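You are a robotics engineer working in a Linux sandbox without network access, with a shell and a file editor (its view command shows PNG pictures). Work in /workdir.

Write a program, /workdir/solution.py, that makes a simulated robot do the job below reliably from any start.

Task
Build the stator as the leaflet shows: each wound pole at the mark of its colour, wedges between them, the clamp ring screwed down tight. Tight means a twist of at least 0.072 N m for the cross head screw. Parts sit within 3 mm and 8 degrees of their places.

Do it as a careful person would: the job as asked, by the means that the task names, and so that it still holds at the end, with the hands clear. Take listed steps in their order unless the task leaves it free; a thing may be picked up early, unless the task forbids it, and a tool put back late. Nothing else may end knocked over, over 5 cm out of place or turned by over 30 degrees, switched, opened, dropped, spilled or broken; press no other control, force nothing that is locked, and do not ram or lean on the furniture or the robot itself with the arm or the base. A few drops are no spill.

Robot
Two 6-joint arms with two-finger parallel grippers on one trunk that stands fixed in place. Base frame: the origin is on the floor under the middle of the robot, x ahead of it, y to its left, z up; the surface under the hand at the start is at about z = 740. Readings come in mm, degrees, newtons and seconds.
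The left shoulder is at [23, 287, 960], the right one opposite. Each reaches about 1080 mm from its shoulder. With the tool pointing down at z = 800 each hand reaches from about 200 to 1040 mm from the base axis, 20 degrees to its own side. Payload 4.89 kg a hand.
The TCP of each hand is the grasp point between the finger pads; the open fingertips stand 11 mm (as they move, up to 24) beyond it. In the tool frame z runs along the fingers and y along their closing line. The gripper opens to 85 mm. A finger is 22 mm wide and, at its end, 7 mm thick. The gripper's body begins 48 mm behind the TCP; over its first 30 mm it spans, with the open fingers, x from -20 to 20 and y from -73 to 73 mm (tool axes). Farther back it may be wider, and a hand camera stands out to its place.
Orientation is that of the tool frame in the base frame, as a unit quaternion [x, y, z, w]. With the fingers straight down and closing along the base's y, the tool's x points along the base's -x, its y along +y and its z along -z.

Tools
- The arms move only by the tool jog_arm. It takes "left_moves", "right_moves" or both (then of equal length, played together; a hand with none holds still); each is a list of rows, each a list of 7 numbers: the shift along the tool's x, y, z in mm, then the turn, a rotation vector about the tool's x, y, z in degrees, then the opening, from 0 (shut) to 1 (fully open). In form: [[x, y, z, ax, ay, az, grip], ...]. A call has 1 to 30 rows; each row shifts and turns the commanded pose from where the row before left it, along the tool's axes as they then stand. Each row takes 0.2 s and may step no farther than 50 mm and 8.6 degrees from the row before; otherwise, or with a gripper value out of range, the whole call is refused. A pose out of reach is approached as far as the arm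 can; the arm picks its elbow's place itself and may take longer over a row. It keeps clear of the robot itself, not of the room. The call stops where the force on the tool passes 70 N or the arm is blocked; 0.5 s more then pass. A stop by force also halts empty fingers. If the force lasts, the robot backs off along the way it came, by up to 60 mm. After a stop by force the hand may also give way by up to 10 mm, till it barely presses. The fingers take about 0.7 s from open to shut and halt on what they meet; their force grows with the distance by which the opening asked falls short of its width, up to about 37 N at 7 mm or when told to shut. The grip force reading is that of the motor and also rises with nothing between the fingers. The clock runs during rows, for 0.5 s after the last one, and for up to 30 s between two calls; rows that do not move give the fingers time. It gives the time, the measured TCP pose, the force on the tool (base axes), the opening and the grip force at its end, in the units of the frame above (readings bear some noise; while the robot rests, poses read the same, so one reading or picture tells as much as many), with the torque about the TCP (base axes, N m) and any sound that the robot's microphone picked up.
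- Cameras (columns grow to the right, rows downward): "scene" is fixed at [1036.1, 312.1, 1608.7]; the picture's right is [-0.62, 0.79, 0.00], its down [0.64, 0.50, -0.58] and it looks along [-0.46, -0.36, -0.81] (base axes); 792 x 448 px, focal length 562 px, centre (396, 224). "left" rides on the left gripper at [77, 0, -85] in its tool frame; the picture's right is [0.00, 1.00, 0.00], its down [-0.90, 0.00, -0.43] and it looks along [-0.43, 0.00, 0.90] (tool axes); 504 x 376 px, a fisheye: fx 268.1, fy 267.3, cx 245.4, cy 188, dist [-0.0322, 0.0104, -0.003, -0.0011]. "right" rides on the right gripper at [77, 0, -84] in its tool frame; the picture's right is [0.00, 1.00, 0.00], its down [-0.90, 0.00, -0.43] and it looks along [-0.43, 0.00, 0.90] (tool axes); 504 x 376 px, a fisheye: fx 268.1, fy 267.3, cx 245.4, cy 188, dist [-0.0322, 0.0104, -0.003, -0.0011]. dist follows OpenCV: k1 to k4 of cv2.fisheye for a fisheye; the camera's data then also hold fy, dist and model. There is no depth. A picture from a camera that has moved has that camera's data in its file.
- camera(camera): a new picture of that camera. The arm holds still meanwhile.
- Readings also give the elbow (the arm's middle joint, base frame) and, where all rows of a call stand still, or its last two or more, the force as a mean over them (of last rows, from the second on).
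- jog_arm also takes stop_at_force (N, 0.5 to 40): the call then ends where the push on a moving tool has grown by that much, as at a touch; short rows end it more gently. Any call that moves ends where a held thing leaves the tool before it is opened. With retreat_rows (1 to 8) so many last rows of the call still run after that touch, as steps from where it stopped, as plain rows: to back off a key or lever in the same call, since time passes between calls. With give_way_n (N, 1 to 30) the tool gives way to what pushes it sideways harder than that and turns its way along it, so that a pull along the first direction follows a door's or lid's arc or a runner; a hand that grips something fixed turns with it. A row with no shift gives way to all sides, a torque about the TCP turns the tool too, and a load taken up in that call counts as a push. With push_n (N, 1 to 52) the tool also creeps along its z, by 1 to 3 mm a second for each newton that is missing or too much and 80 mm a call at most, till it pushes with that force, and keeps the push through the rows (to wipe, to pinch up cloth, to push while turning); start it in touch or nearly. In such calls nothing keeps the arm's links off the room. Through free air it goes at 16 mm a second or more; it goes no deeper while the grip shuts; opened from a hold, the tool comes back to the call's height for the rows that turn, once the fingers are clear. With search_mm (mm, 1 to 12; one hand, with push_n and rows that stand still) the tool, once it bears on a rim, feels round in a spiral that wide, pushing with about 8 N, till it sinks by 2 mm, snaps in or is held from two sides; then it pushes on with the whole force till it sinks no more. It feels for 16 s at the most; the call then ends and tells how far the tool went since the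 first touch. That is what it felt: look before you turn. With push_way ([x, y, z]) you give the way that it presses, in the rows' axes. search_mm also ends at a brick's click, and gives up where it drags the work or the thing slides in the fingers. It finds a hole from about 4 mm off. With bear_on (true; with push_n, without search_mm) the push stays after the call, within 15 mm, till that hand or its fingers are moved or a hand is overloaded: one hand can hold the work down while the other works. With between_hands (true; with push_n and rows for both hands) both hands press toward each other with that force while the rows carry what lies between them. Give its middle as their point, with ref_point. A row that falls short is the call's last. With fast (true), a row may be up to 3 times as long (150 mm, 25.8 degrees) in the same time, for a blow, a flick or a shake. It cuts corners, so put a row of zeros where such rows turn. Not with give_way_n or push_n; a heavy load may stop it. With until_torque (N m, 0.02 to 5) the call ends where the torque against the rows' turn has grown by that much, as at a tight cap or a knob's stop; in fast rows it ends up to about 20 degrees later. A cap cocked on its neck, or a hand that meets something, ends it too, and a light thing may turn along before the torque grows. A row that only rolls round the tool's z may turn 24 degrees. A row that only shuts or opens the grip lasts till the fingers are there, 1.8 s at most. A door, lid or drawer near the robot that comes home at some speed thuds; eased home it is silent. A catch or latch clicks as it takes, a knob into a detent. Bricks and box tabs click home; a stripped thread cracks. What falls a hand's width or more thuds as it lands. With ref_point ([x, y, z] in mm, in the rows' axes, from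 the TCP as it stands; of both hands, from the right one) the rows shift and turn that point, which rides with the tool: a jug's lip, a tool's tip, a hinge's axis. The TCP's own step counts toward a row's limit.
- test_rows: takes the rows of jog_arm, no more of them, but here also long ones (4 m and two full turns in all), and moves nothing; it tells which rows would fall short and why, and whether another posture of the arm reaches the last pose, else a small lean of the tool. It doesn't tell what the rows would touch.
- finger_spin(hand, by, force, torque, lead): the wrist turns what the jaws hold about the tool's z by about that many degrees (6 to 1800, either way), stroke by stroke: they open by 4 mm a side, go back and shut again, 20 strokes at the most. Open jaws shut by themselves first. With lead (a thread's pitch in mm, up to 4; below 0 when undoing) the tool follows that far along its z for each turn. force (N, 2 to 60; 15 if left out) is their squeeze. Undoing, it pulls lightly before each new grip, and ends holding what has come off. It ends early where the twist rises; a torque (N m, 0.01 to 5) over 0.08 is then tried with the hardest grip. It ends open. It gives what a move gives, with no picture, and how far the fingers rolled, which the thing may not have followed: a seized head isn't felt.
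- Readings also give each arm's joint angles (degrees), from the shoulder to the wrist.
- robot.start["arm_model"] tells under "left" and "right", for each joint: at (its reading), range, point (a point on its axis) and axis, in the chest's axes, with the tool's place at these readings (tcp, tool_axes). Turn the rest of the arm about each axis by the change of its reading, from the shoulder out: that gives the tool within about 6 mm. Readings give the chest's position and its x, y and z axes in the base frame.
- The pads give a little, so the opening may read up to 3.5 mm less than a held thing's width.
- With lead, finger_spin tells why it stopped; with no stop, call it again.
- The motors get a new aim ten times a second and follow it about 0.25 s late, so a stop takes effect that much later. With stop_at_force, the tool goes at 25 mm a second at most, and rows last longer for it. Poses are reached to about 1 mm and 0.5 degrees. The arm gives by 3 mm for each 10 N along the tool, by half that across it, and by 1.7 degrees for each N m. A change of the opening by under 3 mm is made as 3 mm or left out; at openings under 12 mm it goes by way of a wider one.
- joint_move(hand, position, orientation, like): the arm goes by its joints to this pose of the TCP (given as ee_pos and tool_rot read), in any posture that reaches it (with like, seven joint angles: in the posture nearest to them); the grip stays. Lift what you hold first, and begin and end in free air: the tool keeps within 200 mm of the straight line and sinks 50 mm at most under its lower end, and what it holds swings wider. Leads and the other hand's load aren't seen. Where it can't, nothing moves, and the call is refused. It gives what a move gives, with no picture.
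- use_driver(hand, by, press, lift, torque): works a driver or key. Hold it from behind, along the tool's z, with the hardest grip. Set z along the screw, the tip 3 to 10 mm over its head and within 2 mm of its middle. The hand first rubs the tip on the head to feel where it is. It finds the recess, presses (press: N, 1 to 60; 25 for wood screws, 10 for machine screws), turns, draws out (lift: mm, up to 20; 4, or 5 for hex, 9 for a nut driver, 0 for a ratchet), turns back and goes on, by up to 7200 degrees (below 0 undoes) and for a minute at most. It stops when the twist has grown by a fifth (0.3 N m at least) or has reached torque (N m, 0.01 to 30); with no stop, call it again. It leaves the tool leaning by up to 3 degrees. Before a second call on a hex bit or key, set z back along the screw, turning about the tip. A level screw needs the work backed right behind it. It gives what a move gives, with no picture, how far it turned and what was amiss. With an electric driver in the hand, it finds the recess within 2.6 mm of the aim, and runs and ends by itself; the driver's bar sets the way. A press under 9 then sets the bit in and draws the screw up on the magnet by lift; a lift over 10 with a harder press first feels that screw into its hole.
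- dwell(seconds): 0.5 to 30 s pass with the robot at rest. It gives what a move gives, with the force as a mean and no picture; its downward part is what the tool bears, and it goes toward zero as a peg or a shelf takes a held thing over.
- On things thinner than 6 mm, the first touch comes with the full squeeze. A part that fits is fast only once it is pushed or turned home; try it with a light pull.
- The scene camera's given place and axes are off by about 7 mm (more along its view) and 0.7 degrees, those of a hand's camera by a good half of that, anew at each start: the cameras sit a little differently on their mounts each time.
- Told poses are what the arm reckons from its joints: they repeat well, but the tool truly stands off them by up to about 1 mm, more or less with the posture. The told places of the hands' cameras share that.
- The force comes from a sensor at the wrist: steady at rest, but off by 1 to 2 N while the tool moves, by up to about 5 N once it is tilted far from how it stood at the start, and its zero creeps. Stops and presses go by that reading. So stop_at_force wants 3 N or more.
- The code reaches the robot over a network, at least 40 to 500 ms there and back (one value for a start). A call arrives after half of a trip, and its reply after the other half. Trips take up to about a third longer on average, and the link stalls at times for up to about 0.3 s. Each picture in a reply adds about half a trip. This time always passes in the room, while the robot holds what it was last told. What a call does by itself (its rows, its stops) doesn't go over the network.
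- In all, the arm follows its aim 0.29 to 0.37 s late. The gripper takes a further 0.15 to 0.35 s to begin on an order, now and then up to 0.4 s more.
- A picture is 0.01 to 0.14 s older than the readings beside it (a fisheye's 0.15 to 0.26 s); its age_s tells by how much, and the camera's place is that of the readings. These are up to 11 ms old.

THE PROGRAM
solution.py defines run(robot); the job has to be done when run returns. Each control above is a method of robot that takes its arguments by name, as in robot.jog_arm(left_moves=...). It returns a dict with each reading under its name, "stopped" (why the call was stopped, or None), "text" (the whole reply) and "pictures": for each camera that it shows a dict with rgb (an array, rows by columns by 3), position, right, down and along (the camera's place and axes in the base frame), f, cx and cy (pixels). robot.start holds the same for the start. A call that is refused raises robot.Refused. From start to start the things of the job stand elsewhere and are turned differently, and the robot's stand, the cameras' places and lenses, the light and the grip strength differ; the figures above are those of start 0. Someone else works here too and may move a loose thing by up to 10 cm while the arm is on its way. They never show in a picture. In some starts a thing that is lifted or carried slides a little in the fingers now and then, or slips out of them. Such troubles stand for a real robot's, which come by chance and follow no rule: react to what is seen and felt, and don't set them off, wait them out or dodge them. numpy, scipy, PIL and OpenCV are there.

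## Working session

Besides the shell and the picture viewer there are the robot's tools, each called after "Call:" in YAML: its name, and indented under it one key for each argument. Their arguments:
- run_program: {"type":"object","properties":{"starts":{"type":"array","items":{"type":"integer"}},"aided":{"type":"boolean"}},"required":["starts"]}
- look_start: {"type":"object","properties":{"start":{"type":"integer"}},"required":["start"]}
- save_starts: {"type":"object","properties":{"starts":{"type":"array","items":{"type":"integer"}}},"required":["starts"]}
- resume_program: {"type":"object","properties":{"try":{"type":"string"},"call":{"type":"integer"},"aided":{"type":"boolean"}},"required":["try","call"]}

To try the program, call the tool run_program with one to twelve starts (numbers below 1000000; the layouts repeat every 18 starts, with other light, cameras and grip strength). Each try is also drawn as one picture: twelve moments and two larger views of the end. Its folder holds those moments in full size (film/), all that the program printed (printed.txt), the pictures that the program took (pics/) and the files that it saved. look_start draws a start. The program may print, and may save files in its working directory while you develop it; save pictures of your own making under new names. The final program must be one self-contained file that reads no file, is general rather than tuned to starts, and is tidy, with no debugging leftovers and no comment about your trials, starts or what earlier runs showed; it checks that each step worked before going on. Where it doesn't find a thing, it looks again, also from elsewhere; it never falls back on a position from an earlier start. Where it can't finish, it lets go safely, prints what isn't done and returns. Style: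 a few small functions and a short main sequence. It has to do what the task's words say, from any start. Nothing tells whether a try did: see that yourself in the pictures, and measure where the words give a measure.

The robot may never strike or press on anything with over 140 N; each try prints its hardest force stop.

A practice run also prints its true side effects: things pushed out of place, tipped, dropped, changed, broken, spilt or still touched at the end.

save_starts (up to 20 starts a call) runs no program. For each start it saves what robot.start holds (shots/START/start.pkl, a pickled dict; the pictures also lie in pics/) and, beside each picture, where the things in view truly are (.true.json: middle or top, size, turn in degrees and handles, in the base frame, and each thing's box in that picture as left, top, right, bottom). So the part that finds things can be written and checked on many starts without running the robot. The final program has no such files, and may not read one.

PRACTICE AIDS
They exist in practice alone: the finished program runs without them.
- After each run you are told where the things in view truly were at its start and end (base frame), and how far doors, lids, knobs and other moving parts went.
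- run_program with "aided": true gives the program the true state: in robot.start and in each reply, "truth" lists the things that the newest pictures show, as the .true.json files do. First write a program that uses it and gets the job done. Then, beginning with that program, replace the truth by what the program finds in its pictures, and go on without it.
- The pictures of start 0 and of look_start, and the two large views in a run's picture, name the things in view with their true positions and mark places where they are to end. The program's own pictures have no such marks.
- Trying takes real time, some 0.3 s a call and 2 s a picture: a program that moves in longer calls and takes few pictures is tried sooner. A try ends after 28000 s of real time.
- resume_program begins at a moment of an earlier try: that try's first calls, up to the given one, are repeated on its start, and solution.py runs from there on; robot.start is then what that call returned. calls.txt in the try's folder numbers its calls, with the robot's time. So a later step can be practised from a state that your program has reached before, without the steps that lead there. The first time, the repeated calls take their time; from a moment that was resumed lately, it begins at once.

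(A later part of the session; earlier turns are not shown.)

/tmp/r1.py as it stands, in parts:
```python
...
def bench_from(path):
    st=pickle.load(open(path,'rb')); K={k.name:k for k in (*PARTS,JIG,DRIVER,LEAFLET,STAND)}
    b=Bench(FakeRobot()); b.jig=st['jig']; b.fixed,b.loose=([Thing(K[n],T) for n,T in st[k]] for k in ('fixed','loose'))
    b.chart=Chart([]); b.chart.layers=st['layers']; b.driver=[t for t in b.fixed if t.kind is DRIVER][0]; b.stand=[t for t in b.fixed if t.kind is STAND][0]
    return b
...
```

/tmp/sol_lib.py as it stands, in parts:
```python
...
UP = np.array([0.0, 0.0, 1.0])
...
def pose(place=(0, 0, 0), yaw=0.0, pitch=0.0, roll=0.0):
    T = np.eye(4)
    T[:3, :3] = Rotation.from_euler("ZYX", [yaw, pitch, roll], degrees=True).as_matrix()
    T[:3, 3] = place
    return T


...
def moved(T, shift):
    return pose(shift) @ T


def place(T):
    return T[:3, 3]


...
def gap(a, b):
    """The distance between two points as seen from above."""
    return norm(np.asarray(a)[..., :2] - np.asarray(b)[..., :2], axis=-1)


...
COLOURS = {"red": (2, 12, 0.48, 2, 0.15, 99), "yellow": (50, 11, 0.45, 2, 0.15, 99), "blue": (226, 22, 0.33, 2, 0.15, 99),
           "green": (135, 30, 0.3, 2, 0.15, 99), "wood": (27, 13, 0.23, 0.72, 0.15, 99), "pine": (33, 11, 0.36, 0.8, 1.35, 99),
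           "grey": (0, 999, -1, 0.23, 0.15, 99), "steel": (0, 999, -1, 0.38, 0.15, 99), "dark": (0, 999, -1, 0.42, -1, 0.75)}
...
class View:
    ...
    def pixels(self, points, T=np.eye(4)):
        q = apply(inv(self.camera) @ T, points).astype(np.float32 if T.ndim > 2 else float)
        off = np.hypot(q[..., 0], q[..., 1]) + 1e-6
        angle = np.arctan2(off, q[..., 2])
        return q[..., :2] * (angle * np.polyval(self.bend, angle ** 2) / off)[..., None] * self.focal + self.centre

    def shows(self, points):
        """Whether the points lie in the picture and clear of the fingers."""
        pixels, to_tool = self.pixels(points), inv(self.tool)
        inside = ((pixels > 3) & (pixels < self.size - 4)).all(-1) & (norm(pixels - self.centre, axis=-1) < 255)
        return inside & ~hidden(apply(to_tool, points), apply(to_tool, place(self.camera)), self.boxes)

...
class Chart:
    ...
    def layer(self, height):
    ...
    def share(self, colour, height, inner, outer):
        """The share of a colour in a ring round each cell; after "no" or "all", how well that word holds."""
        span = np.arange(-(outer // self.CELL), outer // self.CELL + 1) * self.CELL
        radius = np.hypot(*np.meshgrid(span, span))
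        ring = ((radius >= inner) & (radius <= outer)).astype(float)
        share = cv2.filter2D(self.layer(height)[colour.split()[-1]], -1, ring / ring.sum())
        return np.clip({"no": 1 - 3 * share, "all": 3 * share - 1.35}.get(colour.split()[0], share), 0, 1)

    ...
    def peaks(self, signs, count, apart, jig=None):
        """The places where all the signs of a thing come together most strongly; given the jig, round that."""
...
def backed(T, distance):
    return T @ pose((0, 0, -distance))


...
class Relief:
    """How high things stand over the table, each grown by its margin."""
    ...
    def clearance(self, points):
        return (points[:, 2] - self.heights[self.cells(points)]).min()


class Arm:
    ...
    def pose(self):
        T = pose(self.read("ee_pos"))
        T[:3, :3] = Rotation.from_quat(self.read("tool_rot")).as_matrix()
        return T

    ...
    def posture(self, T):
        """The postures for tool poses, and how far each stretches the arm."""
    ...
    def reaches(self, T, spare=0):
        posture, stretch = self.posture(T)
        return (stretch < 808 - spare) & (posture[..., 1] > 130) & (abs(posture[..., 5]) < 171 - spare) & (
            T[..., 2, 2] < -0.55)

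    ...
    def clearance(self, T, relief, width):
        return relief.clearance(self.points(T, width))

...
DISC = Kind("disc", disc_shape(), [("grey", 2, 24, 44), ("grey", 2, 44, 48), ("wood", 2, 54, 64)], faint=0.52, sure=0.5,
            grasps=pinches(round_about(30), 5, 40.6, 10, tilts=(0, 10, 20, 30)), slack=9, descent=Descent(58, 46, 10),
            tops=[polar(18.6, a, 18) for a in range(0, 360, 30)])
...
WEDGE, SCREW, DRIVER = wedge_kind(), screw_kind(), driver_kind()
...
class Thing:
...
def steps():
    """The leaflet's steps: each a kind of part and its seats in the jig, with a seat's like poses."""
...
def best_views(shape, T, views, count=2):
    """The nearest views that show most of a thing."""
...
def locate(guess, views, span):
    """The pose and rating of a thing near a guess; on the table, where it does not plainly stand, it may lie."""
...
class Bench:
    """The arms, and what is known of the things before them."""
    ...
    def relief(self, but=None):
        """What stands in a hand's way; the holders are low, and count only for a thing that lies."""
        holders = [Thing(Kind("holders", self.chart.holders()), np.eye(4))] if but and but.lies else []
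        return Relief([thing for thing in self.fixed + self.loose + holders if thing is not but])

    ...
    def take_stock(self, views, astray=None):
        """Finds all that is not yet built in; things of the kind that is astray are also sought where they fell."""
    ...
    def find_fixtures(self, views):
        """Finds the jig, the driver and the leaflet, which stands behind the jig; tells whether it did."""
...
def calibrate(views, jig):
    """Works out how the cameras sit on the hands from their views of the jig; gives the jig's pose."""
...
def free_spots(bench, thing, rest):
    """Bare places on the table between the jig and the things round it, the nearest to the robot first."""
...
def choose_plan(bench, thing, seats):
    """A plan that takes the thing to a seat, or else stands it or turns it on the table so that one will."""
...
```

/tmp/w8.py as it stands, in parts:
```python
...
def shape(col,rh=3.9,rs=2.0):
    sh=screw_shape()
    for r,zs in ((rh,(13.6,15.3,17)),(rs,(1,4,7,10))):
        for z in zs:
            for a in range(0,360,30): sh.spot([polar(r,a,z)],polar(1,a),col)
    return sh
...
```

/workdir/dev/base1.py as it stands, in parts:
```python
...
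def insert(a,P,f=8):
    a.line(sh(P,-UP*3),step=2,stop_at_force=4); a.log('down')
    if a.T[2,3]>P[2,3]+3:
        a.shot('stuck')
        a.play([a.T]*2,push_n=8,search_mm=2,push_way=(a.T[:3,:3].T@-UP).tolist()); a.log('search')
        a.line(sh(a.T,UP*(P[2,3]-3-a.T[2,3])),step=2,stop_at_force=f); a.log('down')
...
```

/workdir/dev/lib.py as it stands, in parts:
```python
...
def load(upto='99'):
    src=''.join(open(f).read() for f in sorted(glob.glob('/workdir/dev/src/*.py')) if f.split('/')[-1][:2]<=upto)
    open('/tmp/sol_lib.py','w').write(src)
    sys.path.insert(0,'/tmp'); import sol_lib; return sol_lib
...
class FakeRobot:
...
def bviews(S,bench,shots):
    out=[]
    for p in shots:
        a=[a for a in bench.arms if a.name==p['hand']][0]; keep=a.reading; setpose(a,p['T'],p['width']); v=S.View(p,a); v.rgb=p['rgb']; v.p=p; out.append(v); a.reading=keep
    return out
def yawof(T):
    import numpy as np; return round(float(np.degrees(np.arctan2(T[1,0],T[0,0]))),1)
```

```bash
cd /workdir; cat > /tmp/r2.py <<'E'
import sys; sys.path.insert(0,'/workdir/dev'); sys.path.insert(0,'/tmp')
from r1 import *
import sol_lib, json, glob, cv2
def pics(run):
    out=[]
    for f in sorted(glob.glob(f'/workdir/runs/{run}/pics/*.json'), key=lambda f:int(f.split('/')[-1].split('_')[0])):
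        n=f.split('/')[-1][:-5]
        if n.startswith('000') or 'scene' in n: continue
        p=json.load(open(f)); p['file']=f[:-5]+'.png'; p['hand']=n.split('_')[1]; p['n']=int(n.split('_')[0]); out.append(p)
    return out
def loadpic(p,width=0):
    p=dict(p); p['rgb']=cv2.imread(p['file'])[...,::-1].copy()
    R=np.array([p['right'],p['down'],p['along']]).T@np.array([[0,1,0],[-.903,0,-.43],[-.43,0,.903]]); T=np.eye(4); T[:3,:3]=Rotation.from_matrix(R).as_matrix(); T[:3,3]=p['position']-R@[77,0,-84.5]; p['T']=T; p['width']=width
    return p
def explored(run):
    P=pics(run); b=Bench(FakeRobot()); V=bviews(S,b,[loadpic(p) for p in P[:12]]); b.find_fixtures(V[:6]); b.jig=b.fixed[0].pose=calibrate(V,b.jig); b.take_stock(V); return b
if __name__=='__main__':
  for run in sys.argv[1:]:
    b=explored(run); pickle.dump(dict(jig=b.jig,fixed=[(t.kind.name,t.pose) for t in b.fixed],loose=[(t.kind.name,t.pose) for t in b.loose],layers={h:b.chart.layer(h) for h in (0,12)},arms=[(a.mount,0) for a in b.arms]),open(f'/tmp/{run}.pkl','wb'))
    print([(t.kind.name,place(t.pose).round().tolist(),yawof(t.pose)) for t in b.fixed+b.loose])
E
OMP_NUM_THREADS=1 python3 /tmp/r2.py 037_start2006 037_start2007 037_start2004
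cat > /tmp/r3.py <<'E'
import sys; sys.path.insert(0,'/workdir/dev'); sys.path.insert(0,'/tmp')
from r1 import *
for run in sys.argv[1:]:
    b=bench_from(f'/tmp/{run}.pkl'); th=[t for t in b.loose if t.kind is DISC][0]
    seats=[b.jig@T for T in next(steps())[1][0]]; print(run,choose_plan(b,th,seats) is not None)
    for arm in b.arms:
      for g in DISC.grasps:
        T=th.pose@g.before
        if arm.reaches(T,-5):
            cl={t.kind.name+str(i):min(arm.clearance(backed(T,d),Relief([t]),g.width+DISC.play) for d in (0,25,50)) for i,t in enumerate(b.fixed+b.loose) if t is not th}
            put=np.array(seats)@g.after; ok=(arm.reaches(put,3)&arm.reaches(moved(put,58*UP),3))
            pc=max([arm.clearance(T2,b.relief(but=th),g.width+DISC.slack) for T2 in put[ok]],default=None)
            print(arm.name,g.cost,arm.posture(T)[0].round().tolist(),[int(arm.posture(backed(T,d))[1]) for d in (0,50)],'puts',ok.sum(),pc and round(pc,1),{k:round(v) for k,v in cl.items() if v<=0.5})
E
OMP_NUM_THREADS=1 python3 /tmp/r3.py 037_start2007 | cut -c1-200
```

```text
[('jig', [865.0, -90.0, 740.0], 90.0), ('leaflet', [1058.0, -17.0, 740.0], 104.9), ('driver', [929.0, 199.0, 746.0], 0.0), ("driver's stand", [926.0, 200.0, 740.0], 0.0), ('disc', [921.0, 74.0, 740.0], 0.0), ('red pole', [725.0, -57.0, 740.0], 20.3), ('red pole', [810.0, 82.0, 740.0], 4.2), ('yellow pole', [766.0, 149.0, 740.0], 41.0), ('yellow pole', [831.0, 158.0, 740.0], -174.7), ('blue pole', [868.0, 253.0, 740.0], -92.8), ('blue pole', [658.0, 102.0, 740.0], 82.2), ('wedge', [744.0, -251.0, 744.0], 0.0), ('wedge', [794.0, -252.0, 744.0], 0.9), ('wedge', [744.0, -303.0, 744.0], 0.9), ('wedge', [794.0, -301.0, 744.0], 0.0), ('wedge', [744.0, -350.0, 744.0], -2.9), ('wedge', [795.0, -351.0, 744.0], 4.7), ('clamp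 ring', [920.0, -354.0, 740.0], -10.1), ('screw', [674.0, -245.0, 744.0], 0.0), ('screw', [674.0, -281.0, 744.0], 0.0), ('screw', [675.0, -321.0, 744.0], 0.0)]
[('jig', [866.0, -90.0, 740.0], 89.9), ('leaflet', [1082.0, -114.0, 740.0], 86.0), ('driver', [929.0, 199.0, 746.0], 0.0), ("driver's stand", [934.0, 198.0, 740.0], 0.0), ('disc', [943.0, 81.0, 740.0], 0.0), ('red pole', [710.0, 3.0, 740.0], -29.2), ('red pole', [847.0, 42.0, 740.0], 9.2), ('yellow pole', [691.0, 64.0, 740.0], -1.4), ('yellow pole', [697.0, 119.0, 740.0], 32.0), ('blue pole', [814.0, 111.0, 740.0], -9.9), ('blue pole', [842.0, 256.0, 740.0], -6.9), ('wedge', [795.0, -250.0, 744.0], 0.9), ('wedge', [745.0, -251.0, 744.0], 2.0), ('wedge', [796.0, -302.0, 744.0], 2.0), ('wedge', [795.0, -351.0, 744.0], 1.8), ('wedge', [745.0, -301.0, 744.0], 1.8), ('wedge', [745.0, -350.0, 744.0], 2.0), ('clamp ring', [936.0, -295.0, 740.0], 31.9), ('screw', [674.0, -245.0, 744.0], 0.0), ('screw', [674.0, -282.0, 744.0], 0.0), ('screw', [669.0, -322.0, 744.0], 0.0)]
[('jig', [866.0, -90.0, 740.0], 89.9), ('leaflet', [1086.0, -102.0, 740.0], 96.6), ('driver', [929.0, 199.0, 746.0], 0.0), ("driver's stand", [926.0, 196.0, 740.0], 0.0), ('disc', [927.0, 75.0, 740.0], 0.0), ('red pole', [792.0, 60.0, 740.0], 5.0), ('red pole', [702.0, -9.0, 740.0], 17.3), ('yellow pole', [733.0, 69.0, 740.0], 56.4), ('yellow pole', [801.0, 150.0, 740.0], -10.8), ('blue pole', [824.0, 251.0, 740.0], -2.6), ('blue pole', [737.0, 221.0, 740.0], 7.2), ('wedge', [795.0, -251.0, 744.0], 0.0), ('wedge', [744.0, -251.0, 744.0], 0.9), ('wedge', [794.0, -300.0, 744.0], 0.0), ('wedge', [794.0, -350.0, 744.0], -1.8), ('wedge', [744.0, -301.0, 744.0], 0.9), ('wedge', [745.0, -349.0, 744.0], -3.7), ('clamp ring', [939.0, -307.0, 740.0], 35.7), ('screw',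 [673.0, -245.0, 744.0], 0.0), ('screw', [672.0, -319.0, 744.0], 0.0), ('screw', [673.0, -284.0, 744.0], 0.0)]
037_start2007 False
left 20.0 [-8.0, 808.0, 770.0, -3.0, -20.0, 98.0] [808, 807] puts 2 -1.6 {'driver2': -113}
left 30.0 [-5.0, 798.0, 770.0, -3.0, -30.0, 96.0] [797, 794] puts 4 -4.8 {'driver2': -145}
left 10.0 [-11.0, 802.0, 769.0, -7.0, -8.0, 131.0] [803, 800] puts 0 None {}
left 20.0 [-9.0, 772.0, 770.0, -13.0, -15.0, 130.0] [771, 761] puts 2 -1.6 {'driver2': -103}
left 30.0 [-7.0, 745.0, 770.0, -19.0, -24.0, 131.0] [744, 727] puts 4 -4.8 {'driver2': -145}
left 10.0 [-12.0, 793.0, 769.0, -10.0, -3.0, 162.0] [793, 788] puts 0 None {}
left 20.0 [-11.0, 754.0, 770.0, -19.0, -6.0, 162.0] [754, 739] puts 2 -1.6 {'driver2': -117}
left 30.0 [-10.0, 720.0, 770.0, -29.0, -10.0, 163.0] [720, 695] puts 4 -4.8 {'driver2': -141}
left 10.0 [-14.0, 796.0, 769.0, -10.0, 2.0, -167.0] [796, 791] puts 0 None {}
left 20.0 [-14.0, 760.0, 770.0, -19.0, 5.0, -167.0] [759, 745] puts 2 -1.6 {}
left 30.0 [-15.0, 729.0, 770.0, -29.0, 7.0, -167.0] [729, 705] puts 4 -4.8 {}
left 10.0 [-15.0, 809.0, 769.0, -7.0, 7.0, -136.0] [810, 808] puts 0 None {}
left 20.0 [-17.0, 786.0, 770.0, -14.0, 14.0, -135.0] [786, 778] puts 2 -1.6 {}
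left 30.0 [-19.0, 767.0, 770.0, -21.0, 22.0, -135.0] [766, 753] puts 4 -4.8 {}
left 20.0 [-8.0, 808.0, 770.0, -3.0, -20.0, -82.0] [808, 807] puts 3 -1.6 {'driver2': -142}
left 30.0 [-5.0, 798.0, 770.0, -3.0, -30.0, -84.0] [797, 794] puts 5 -4.8 {'driver2': -163, "driver's stand3": -6}
left 10.0 [-11.0, 802.0, 769.0, -7.0, -8.0, -49.0] [803, 800] puts 0 None {}
left 20.0 [-9.0, 772.0, 770.0, -13.0, -15.0, -50.0] [771, 761] puts 3 -1.6 {'driver2': -92}
left 30.0 [-7.0, 745.0, 770.0, -19.0, -24.0, -49.0] [744, 727] puts 5 -4.8 {'driver2': -122}
left 10.0 [-12.0, 793.0, 769.0, -10.0, -3.0, -18.0] [793, 788] puts 0 None {}
left 20.0 [-11.0, 754.0, 770.0, -19.0, -6.0, -18.0] [754, 739] puts 3 -1.6 {'driver2': -117}
left 30.0 [-10.0, 720.0, 770.0, -29.0, -10.0, -17.0] [720, 695] puts 5 -4.8 {'driver2': -141}
left 10.0 [-14.0, 796.0, 769.0, -10.0, 2.0, 13.0] [796, 791] puts 0 None {}
left 20.0 [-14.0, 760.0, 770.0, -19.0, 5.0, 13.0] [759, 745] puts 3 -1.6 {}
left 30.0 [-15.0, 729.0, 770.0, -29.0, 7.0, 13.0] [729, 705] puts 5 -4.8 {}
left 10.0 [-15.0, 809.0, 769.0, -7.0, 7.0, 44.0] [810, 808] puts 0 None {}
left 20.0 [-17.0, 786.0, 770.0, -14.0, 14.0, 45.0] [786, 778] puts 3 -1.6 {}
left 30.0 [-19.0, 767.0, 770.0, -21.0, 22.0, 45.0] [766, 753] puts 5 -4.8 {}
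right 30.0 [25.0, 807.0, 770.0, -28.0, -12.0, 158.0] [807, 786] puts 7 -4.8 {}
right 30.0 [21.0, 790.0, 770.0, -30.0, 5.0, -172.0] [790, 764] puts 7 -4.8 {}
right 30.0 [17.0, 805.0, 770.0, -23.0, 20.0, -141.0] [804, 784] puts 7 -4.8 {}
right 30.0 [25.0, 807.0, 770.0, -28.0, -12.0, -22.0] [807, 786] puts 7 -4.8 {}
right 30.0 [21.0, 790.0, 770.0, -30.0, 5.0, 8.0] [790, 764] puts 7 -4.8 {}
right 30.0 [17.0, 805.0, 770.0, -23.0, 20.0, 39.0] [804, 784] puts 7 -4.8 {}
```

```bash
cd /workdir; cat > /tmp/r4.py <<'E'
import sys; sys.path.insert(0,'/workdir/dev'); sys.path.insert(0,'/tmp')
from r1 import *
import cv2
ims=[]
for run in sys.argv[1:]:
    b=bench_from(f'/tmp/{run}.pkl'); th=[t for t in b.loose if t.kind is DISC][0]
    print(run,[s[:2].round().tolist() for s in free_spots(b,th,np.eye(4))])
    L=b.chart.layer(0); im=np.dstack([L['wood'],L['pine'],L['wood']-L['pine']>0.9]); im=(np.clip(im,0,1)*255).astype(np.uint8)
    im=cv2.resize(np.ascontiguousarray(im.transpose(1,0,2)[::-1,::-1]),None,fx=2,fy=2); ims.append(im)
    ib=b.chart.is_bare; b.chart.is_bare=lambda *a:True
    print('  geo',[(s[:2].round().tolist(),round(float((L['wood']-L['pine'])[gap(b.chart.grid,s)<73].mean()),2)) for s in free_spots(b,th,np.eye(4))])
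cv2.imwrite('/tmp/m.png',np.hstack(ims)[...,::-1])
E
OMP_NUM_THREADS=1 python3 /tmp/r4.py 037_start2004 037_start2006 037_start2007
```

```text
037_start2004 [[672.0, -141.0]]
  geo [([585.0, -164.0], 0.59), ([576.0, -89.0], 0.44), ([614.0, -156.0], 0.73), ([606.0, -89.0], 0.63), ([643.0, -149.0], 0.88), ([615.0, 56.0], 0.62), ([636.0, -89.0], 0.82), ([586.0, -14.0], 0.41), ([672.0, -141.0], 0.97)]
037_start2006 []
  geo [([585.0, -165.0], 0.34), ([575.0, -90.0], 0.29), ([614.0, -157.0], 0.58), ([605.0, -90.0], 0.53), ([643.0, -149.0], 0.77), ([585.0, -15.0], 0.41), ([614.0, -22.0], 0.63)]
037_start2007 []
  geo [([586.0, -165.0], 0.27), ([576.0, -90.0], 0.22), ([615.0, -157.0], 0.46), ([606.0, -90.0], 0.42), ([644.0, -150.0], 0.61), ([636.0, -90.0], 0.61), ([586.0, -15.0], 0.31), ([673.0, -142.0], 0.7), ([666.0, -90.0], 0.74)]
```

View /tmp/m.png

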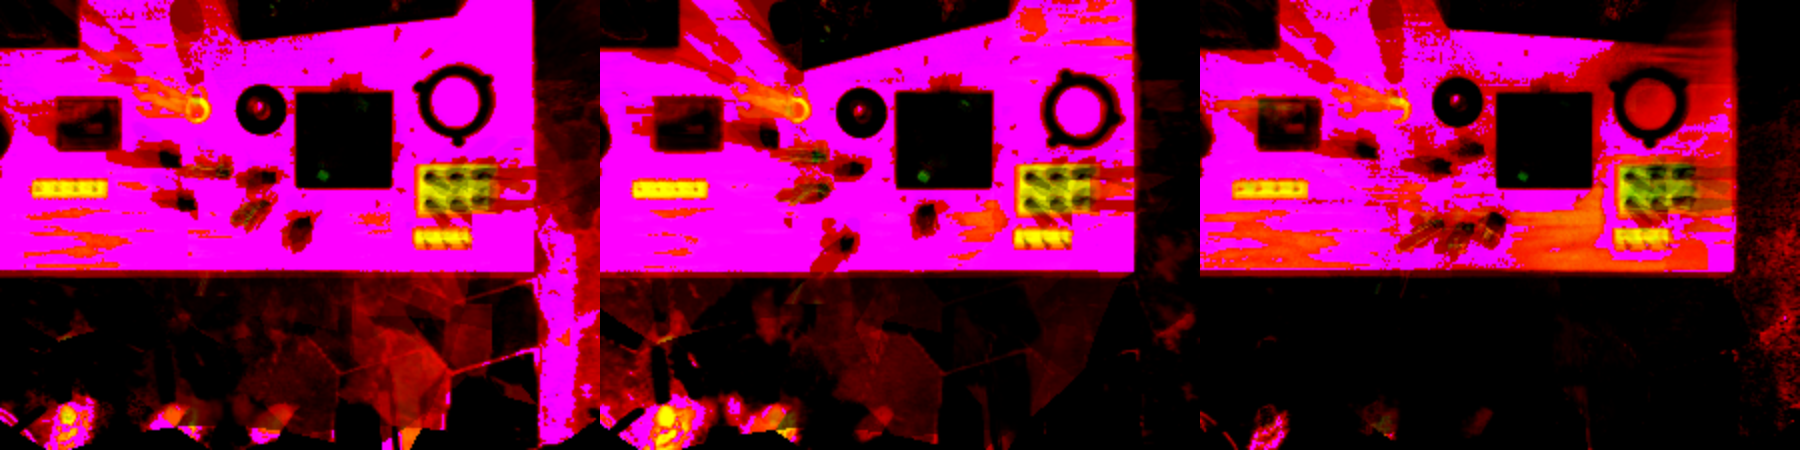

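```bash
cd /workdir; cat > /tmp/r5.py <<'E'
import sys; sys.path.insert(0,'/workdir/dev'); sys.path.insert(0,'/tmp')
from r2 import *
run=sys.argv[1]; b=explored(run); ch=b.chart
print([(t.kind.name,place(t.pose).round().tolist()) for t in b.loose if t.kind is SCREW])
for p in ch.peaks(SCREW.signs,8,16,b.jig):
    th=Thing(SCREW,pose(p+4*UP)); T,s=locate(th,best_views(SCREW.shape,th.pose,ch.views),10); i=np.unravel_index(gap(ch.grid,p).argmin(),ch.grid.shape[:2])
    print(p,place(T).round(),round(s,2),[round(float(ch.share(*g)[i]),2) for g in SCREW.signs])
c=np.array(eval(sys.argv[2])+(755,)); ims=[]
for v in ch.views:
    if v.shows(c[None])[0]:
        u=v.pixels(c); M=np.array([[4,0,-(u[0]-40)*4],[0,4,-(u[1]-30)*4]],float)
        ims.append(np.vstack([cv2.warpAffine(im,M,(320,240),flags=cv2.INTER_CUBIC) for im in (v.rgb,np.dstack([v.colours[list(COLOURS).index(k)] for k in ('steel','pine','wood')]))]))
cv2.imwrite('/tmp/m.png',np.hstack(ims[:5])[...,::-1])
E
OMP_NUM_THREADS=1 python3 /tmp/r5.py 037_start2009 "(675,-180)"
```

```text
[]
```

View /tmp/m.png

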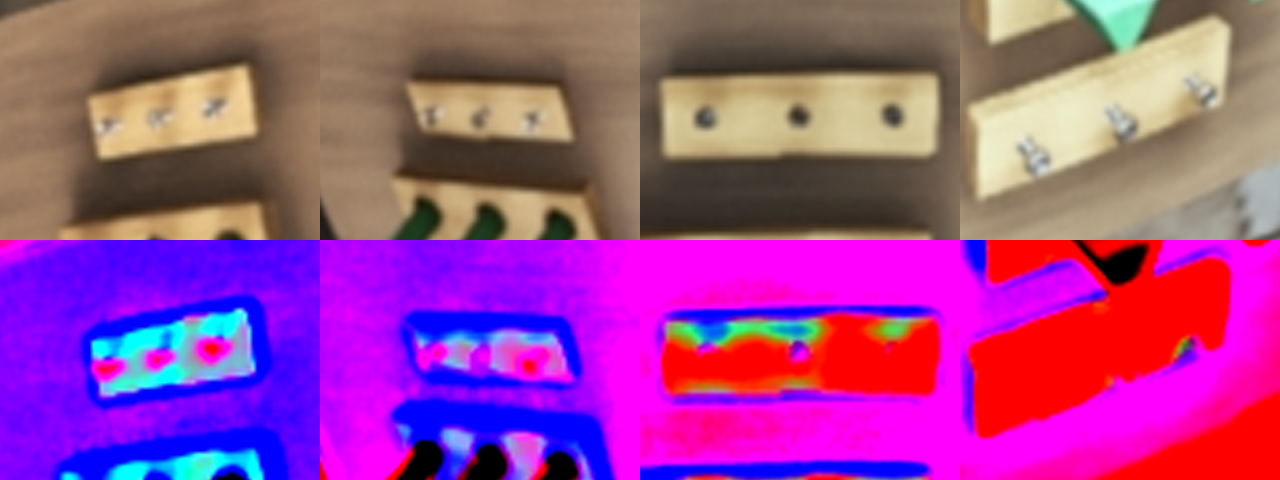

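Call:
save_starts:
  starts: [3000,3001,3002,3003,3004,3005,3006,3007,3008,3009,3010,3011,3012,3013,3014,3015,3016,3017,3018,3019]

```text
shots/3000: start.pkl, pics/000_scene.true.json, pics/000_right.true.json, pics/000_left.true.json
shots/3001: start.pkl, pics/000_scene.true.json, pics/000_right.true.json, pics/000_left.true.json
shots/3002: start.pkl, pics/000_scene.true.json, pics/000_right.true.json, pics/000_left.true.json
shots/3003: start.pkl, pics/000_scene.true.json, pics/000_right.true.json, pics/000_left.true.json
shots/3004: start.pkl, pics/000_scene.true.json, pics/000_right.true.json, pics/000_left.true.json
shots/3005: start.pkl, pics/000_scene.true.json, pics/000_right.true.json, pics/000_left.true.json
shots/3006: start.pkl, pics/000_scene.true.json, pics/000_right.true.json, pics/000_left.true.json
shots/3007: start.pkl, pics/000_scene.true.json, pics/000_right.true.json, pics/000_left.true.json
shots/3008: start.pkl, pics/000_scene.true.json, pics/000_right.true.json, pics/000_left.true.json
shots/3009: start.pkl, pics/000_scene.true.json, pics/000_right.true.json, pics/000_left.true.json
shots/3010: start.pkl, pics/000_scene.true.json, pics/000_right.true.json, pics/000_left.true.json
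shots/3011: start.pkl, pics/000_scene.true.json, pics/000_right.true.json, pics/000_left.true.json
shots/3012: start.pkl, pics/000_scene.true.json, pics/000_right.true.json, pics/000_left.true.json
shots/3013: start.pkl, pics/000_scene.true.json, pics/000_right.true.json, pics/000_left.true.json
shots/3014: start.pkl, pics/000_scene.true.json, pics/000_right.true.json, pics/000_left.true.json
shots/3015: start.pkl, pics/000_scene.true.json, pics/000_right.true.json, pics/000_left.true.json
shots/3016: start.pkl, pics/000_scene.true.json, pics/000_right.true.json, pics/000_left.true.json
shots/3017: start.pkl, pics/000_scene.true.json, pics/000_right.true.json, pics/000_left.true.json
shots/3018: start.pkl, pics/000_scene.true.json, pics/000_right.true.json, pics/000_left.true.json
shots/3019: start.pkl, pics/000_scene.true.json, pics/000_right.true.json, pics/000_left.true.json
```

Call:
save_starts:
  starts: [3020,3021,3022,3023,3024,3025,3026,3027,3028,3029,3030,3031,3032,3033,3034,3035,3036,3037,3038,3039]

```text
shots/3020: start.pkl, pics/000_scene.true.json, pics/000_right.true.json, pics/000_left.true.json
shots/3021: start.pkl, pics/000_scene.true.json, pics/000_right.true.json, pics/000_left.true.json
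shots/3022: start.pkl, pics/000_scene.true.json, pics/000_right.true.json, pics/000_left.true.json
shots/3023: start.pkl, pics/000_scene.true.json, pics/000_right.true.json, pics/000_left.true.json
shots/3024: start.pkl, pics/000_scene.true.json, pics/000_right.true.json, pics/000_left.true.json
shots/3025: start.pkl, pics/000_scene.true.json, pics/000_right.true.json, pics/000_left.true.json
shots/3026: start.pkl, pics/000_scene.true.json, pics/000_right.true.json, pics/000_left.true.json
shots/3027: start.pkl, pics/000_scene.true.json, pics/000_right.true.json, pics/000_left.true.json
shots/3028: start.pkl, pics/000_scene.true.json, pics/000_right.true.json, pics/000_left.true.json
shots/3029: start.pkl, pics/000_scene.true.json, pics/000_right.true.json, pics/000_left.true.json
shots/3030: start.pkl, pics/000_scene.true.json, pics/000_right.true.json, pics/000_left.true.json
shots/3031: start.pkl, pics/000_scene.true.json, pics/000_right.true.json, pics/000_left.true.json
shots/3032: start.pkl, pics/000_scene.true.json, pics/000_right.true.json, pics/000_left.true.json
shots/3033: start.pkl, pics/000_scene.true.json, pics/000_right.true.json, pics/000_left.true.json
shots/3034: start.pkl, pics/000_scene.true.json, pics/000_right.true.json, pics/000_left.true.json
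shots/3035: start.pkl, pics/000_scene.true.json, pics/000_right.true.json, pics/000_left.true.json
shots/3036: start.pkl, pics/000_scene.true.json, pics/000_right.true.json, pics/000_left.true.json
shots/3037: start.pkl, pics/000_scene.true.json, pics/000_right.true.json, pics/000_left.true.json
shots/3038: start.pkl, pics/000_scene.true.json, pics/000_right.true.json, pics/000_left.true.json
shots/3039: start.pkl, pics/000_scene.true.json, pics/000_right.true.json, pics/000_left.true.json
```

Call:
save_starts:
  starts: [3040,3041,3042,3043,3044,3045,3046,3047,3048,3049,3050,3051,3052,3053,3054,3055,3056,3057,3058,3059]

```text
shots/3040: start.pkl, pics/000_scene.true.json, pics/000_right.true.json, pics/000_left.true.json
shots/3041: start.pkl, pics/000_scene.true.json, pics/000_right.true.json, pics/000_left.true.json
shots/3042: start.pkl, pics/000_scene.true.json, pics/000_right.true.json, pics/000_left.true.json
shots/3043: start.pkl, pics/000_scene.true.json, pics/000_right.true.json, pics/000_left.true.json
shots/3044: start.pkl, pics/000_scene.true.json, pics/000_right.true.json, pics/000_left.true.json
shots/3045: start.pkl, pics/000_scene.true.json, pics/000_right.true.json, pics/000_left.true.json
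shots/3046: start.pkl, pics/000_scene.true.json, pics/000_right.true.json, pics/000_left.true.json
shots/3047: start.pkl, pics/000_scene.true.json, pics/000_right.true.json, pics/000_left.true.json
shots/3048: start.pkl, pics/000_scene.true.json, pics/000_right.true.json, pics/000_left.true.json
shots/3049: start.pkl, pics/000_scene.true.json, pics/000_right.true.json, pics/000_left.true.json
shots/3050: start.pkl, pics/000_scene.true.json, pics/000_right.true.json, pics/000_left.true.json
shots/3051: start.pkl, pics/000_scene.true.json, pics/000_right.true.json, pics/000_left.true.json
shots/3052: start.pkl, pics/000_scene.true.json, pics/000_right.true.json, pics/000_left.true.json
shots/3053: start.pkl, pics/000_scene.true.json, pics/000_right.true.json, pics/000_left.true.json
shots/3054: start.pkl, pics/000_scene.true.json, pics/000_right.true.json, pics/000_left.true.json
shots/3055: start.pkl, pics/000_scene.true.json, pics/000_right.true.json, pics/000_left.true.json
shots/3056: start.pkl, pics/000_scene.true.json, pics/000_right.true.json, pics/000_left.true.json
shots/3057: start.pkl, pics/000_scene.true.json, pics/000_right.true.json, pics/000_left.true.json
shots/3058: start.pkl, pics/000_scene.true.json, pics/000_right.true.json, pics/000_left.true.json
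shots/3059: start.pkl, pics/000_scene.true.json, pics/000_right.true.json, pics/000_left.true.json
```

Call:
save_starts:
  starts: [3060,3061,3062,3063,3064,3065,3066,3067,3068,3069,3070,3071,3072,3073,3074,3075,3076,3077,3078,3079]

```text
shots/3060: start.pkl, pics/000_scene.true.json, pics/000_right.true.json, pics/000_left.true.json
shots/3061: start.pkl, pics/000_scene.true.json, pics/000_right.true.json, pics/000_left.true.json
shots/3062: start.pkl, pics/000_scene.true.json, pics/000_right.true.json, pics/000_left.true.json
shots/3063: start.pkl, pics/000_scene.true.json, pics/000_right.true.json, pics/000_left.true.json
shots/3064: start.pkl, pics/000_scene.true.json, pics/000_right.true.json, pics/000_left.true.json
shots/3065: start.pkl, pics/000_scene.true.json, pics/000_right.true.json, pics/000_left.true.json
shots/3066: start.pkl, pics/000_scene.true.json, pics/000_right.true.json, pics/000_left.true.json
shots/3067: start.pkl, pics/000_scene.true.json, pics/000_right.true.json, pics/000_left.true.json
shots/3068: start.pkl, pics/000_scene.true.json, pics/000_right.true.json, pics/000_left.true.json
shots/3069: start.pkl, pics/000_scene.true.json, pics/000_right.true.json, pics/000_left.true.json
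shots/3070: start.pkl, pics/000_scene.true.json, pics/000_right.true.json, pics/000_left.true.json
shots/3071: start.pkl, pics/000_scene.true.json, pics/000_right.true.json, pics/000_left.true.json
shots/3072: start.pkl, pics/000_scene.true.json, pics/000_right.true.json, pics/000_left.true.json
shots/3073: start.pkl, pics/000_scene.true.json, pics/000_right.true.json, pics/000_left.true.json
shots/3074: start.pkl, pics/000_scene.true.json, pics/000_right.true.json, pics/000_left.true.json
shots/3075: start.pkl, pics/000_scene.true.json, pics/000_right.true.json, pics/000_left.true.json
shots/3076: start.pkl, pics/000_scene.true.json, pics/000_right.true.json, pics/000_left.true.json
shots/3077: start.pkl, pics/000_scene.true.json, pics/000_right.true.json, pics/000_left.true.json
shots/3078: start.pkl, pics/000_scene.true.json, pics/000_right.true.json, pics/000_left.true.json
shots/3079: start.pkl, pics/000_scene.true.json, pics/000_right.true.json, pics/000_left.true.json
```

Call:
save_starts:
  starts: [3080,3081,3082,3083,3084,3085,3086,3087,3088,3089,3090,3091,3092,3093,3094,3095,3096,3097,3098,3099]

```text
shots/3080: start.pkl, pics/000_scene.true.json, pics/000_right.true.json, pics/000_left.true.json
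shots/3081: start.pkl, pics/000_scene.true.json, pics/000_right.true.json, pics/000_left.true.json
shots/3082: start.pkl, pics/000_scene.true.json, pics/000_right.true.json, pics/000_left.true.json
shots/3083: start.pkl, pics/000_scene.true.json, pics/000_right.true.json, pics/000_left.true.json
shots/3084: start.pkl, pics/000_scene.true.json, pics/000_right.true.json, pics/000_left.true.json
shots/3085: start.pkl, pics/000_scene.true.json, pics/000_right.true.json, pics/000_left.true.json
shots/3086: start.pkl, pics/000_scene.true.json, pics/000_right.true.json, pics/000_left.true.json
shots/3087: start.pkl, pics/000_scene.true.json, pics/000_right.true.json, pics/000_left.true.json
shots/3088: start.pkl, pics/000_scene.true.json, pics/000_right.true.json, pics/000_left.true.json
shots/3089: start.pkl, pics/000_scene.true.json, pics/000_right.true.json, pics/000_left.true.json
shots/3090: start.pkl, pics/000_scene.true.json, pics/000_right.true.json, pics/000_left.true.json
shots/3091: start.pkl, pics/000_scene.true.json, pics/000_right.true.json, pics/000_left.true.json
shots/3092: start.pkl, pics/000_scene.true.json, pics/000_right.true.json, pics/000_left.true.json
shots/3093: start.pkl, pics/000_scene.true.json, pics/000_right.true.json, pics/000_left.true.json
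shots/3094: start.pkl, pics/000_scene.true.json, pics/000_right.true.json, pics/000_left.true.json
shots/3095: start.pkl, pics/000_scene.true.json, pics/000_right.true.json, pics/000_left.true.json
shots/3096: start.pkl, pics/000_scene.true.json, pics/000_right.true.json, pics/000_left.true.json
shots/3097: start.pkl, pics/000_scene.true.json, pics/000_right.true.json, pics/000_left.true.json
shots/3098: start.pkl, pics/000_scene.true.json, pics/000_right.true.json, pics/000_left.true.json
shots/3099: start.pkl, pics/000_scene.true.json, pics/000_right.true.json, pics/000_left.true.json
```

```bash
cd /workdir; cat > /tmp/s1.py <<'E'
import cv2,numpy as np
ims=[]
for k in range(3000,3100):
    im=cv2.imread(f'/workdir/shots/{k}/pics/000_right.png')
    im=cv2.resize(im[:260,:400],(200,130),interpolation=cv2.INTER_AREA); cv2.putText(im,str(k),(2,12),0,0.4,(0,255,255)); ims.append(im)
cv2.imwrite('/tmp/m.png',np.vstack([np.hstack(ims[i:i+9]) for i in range(0,99,9)]))
E
python3 /tmp/s1.py
```

```text
(no output)
```

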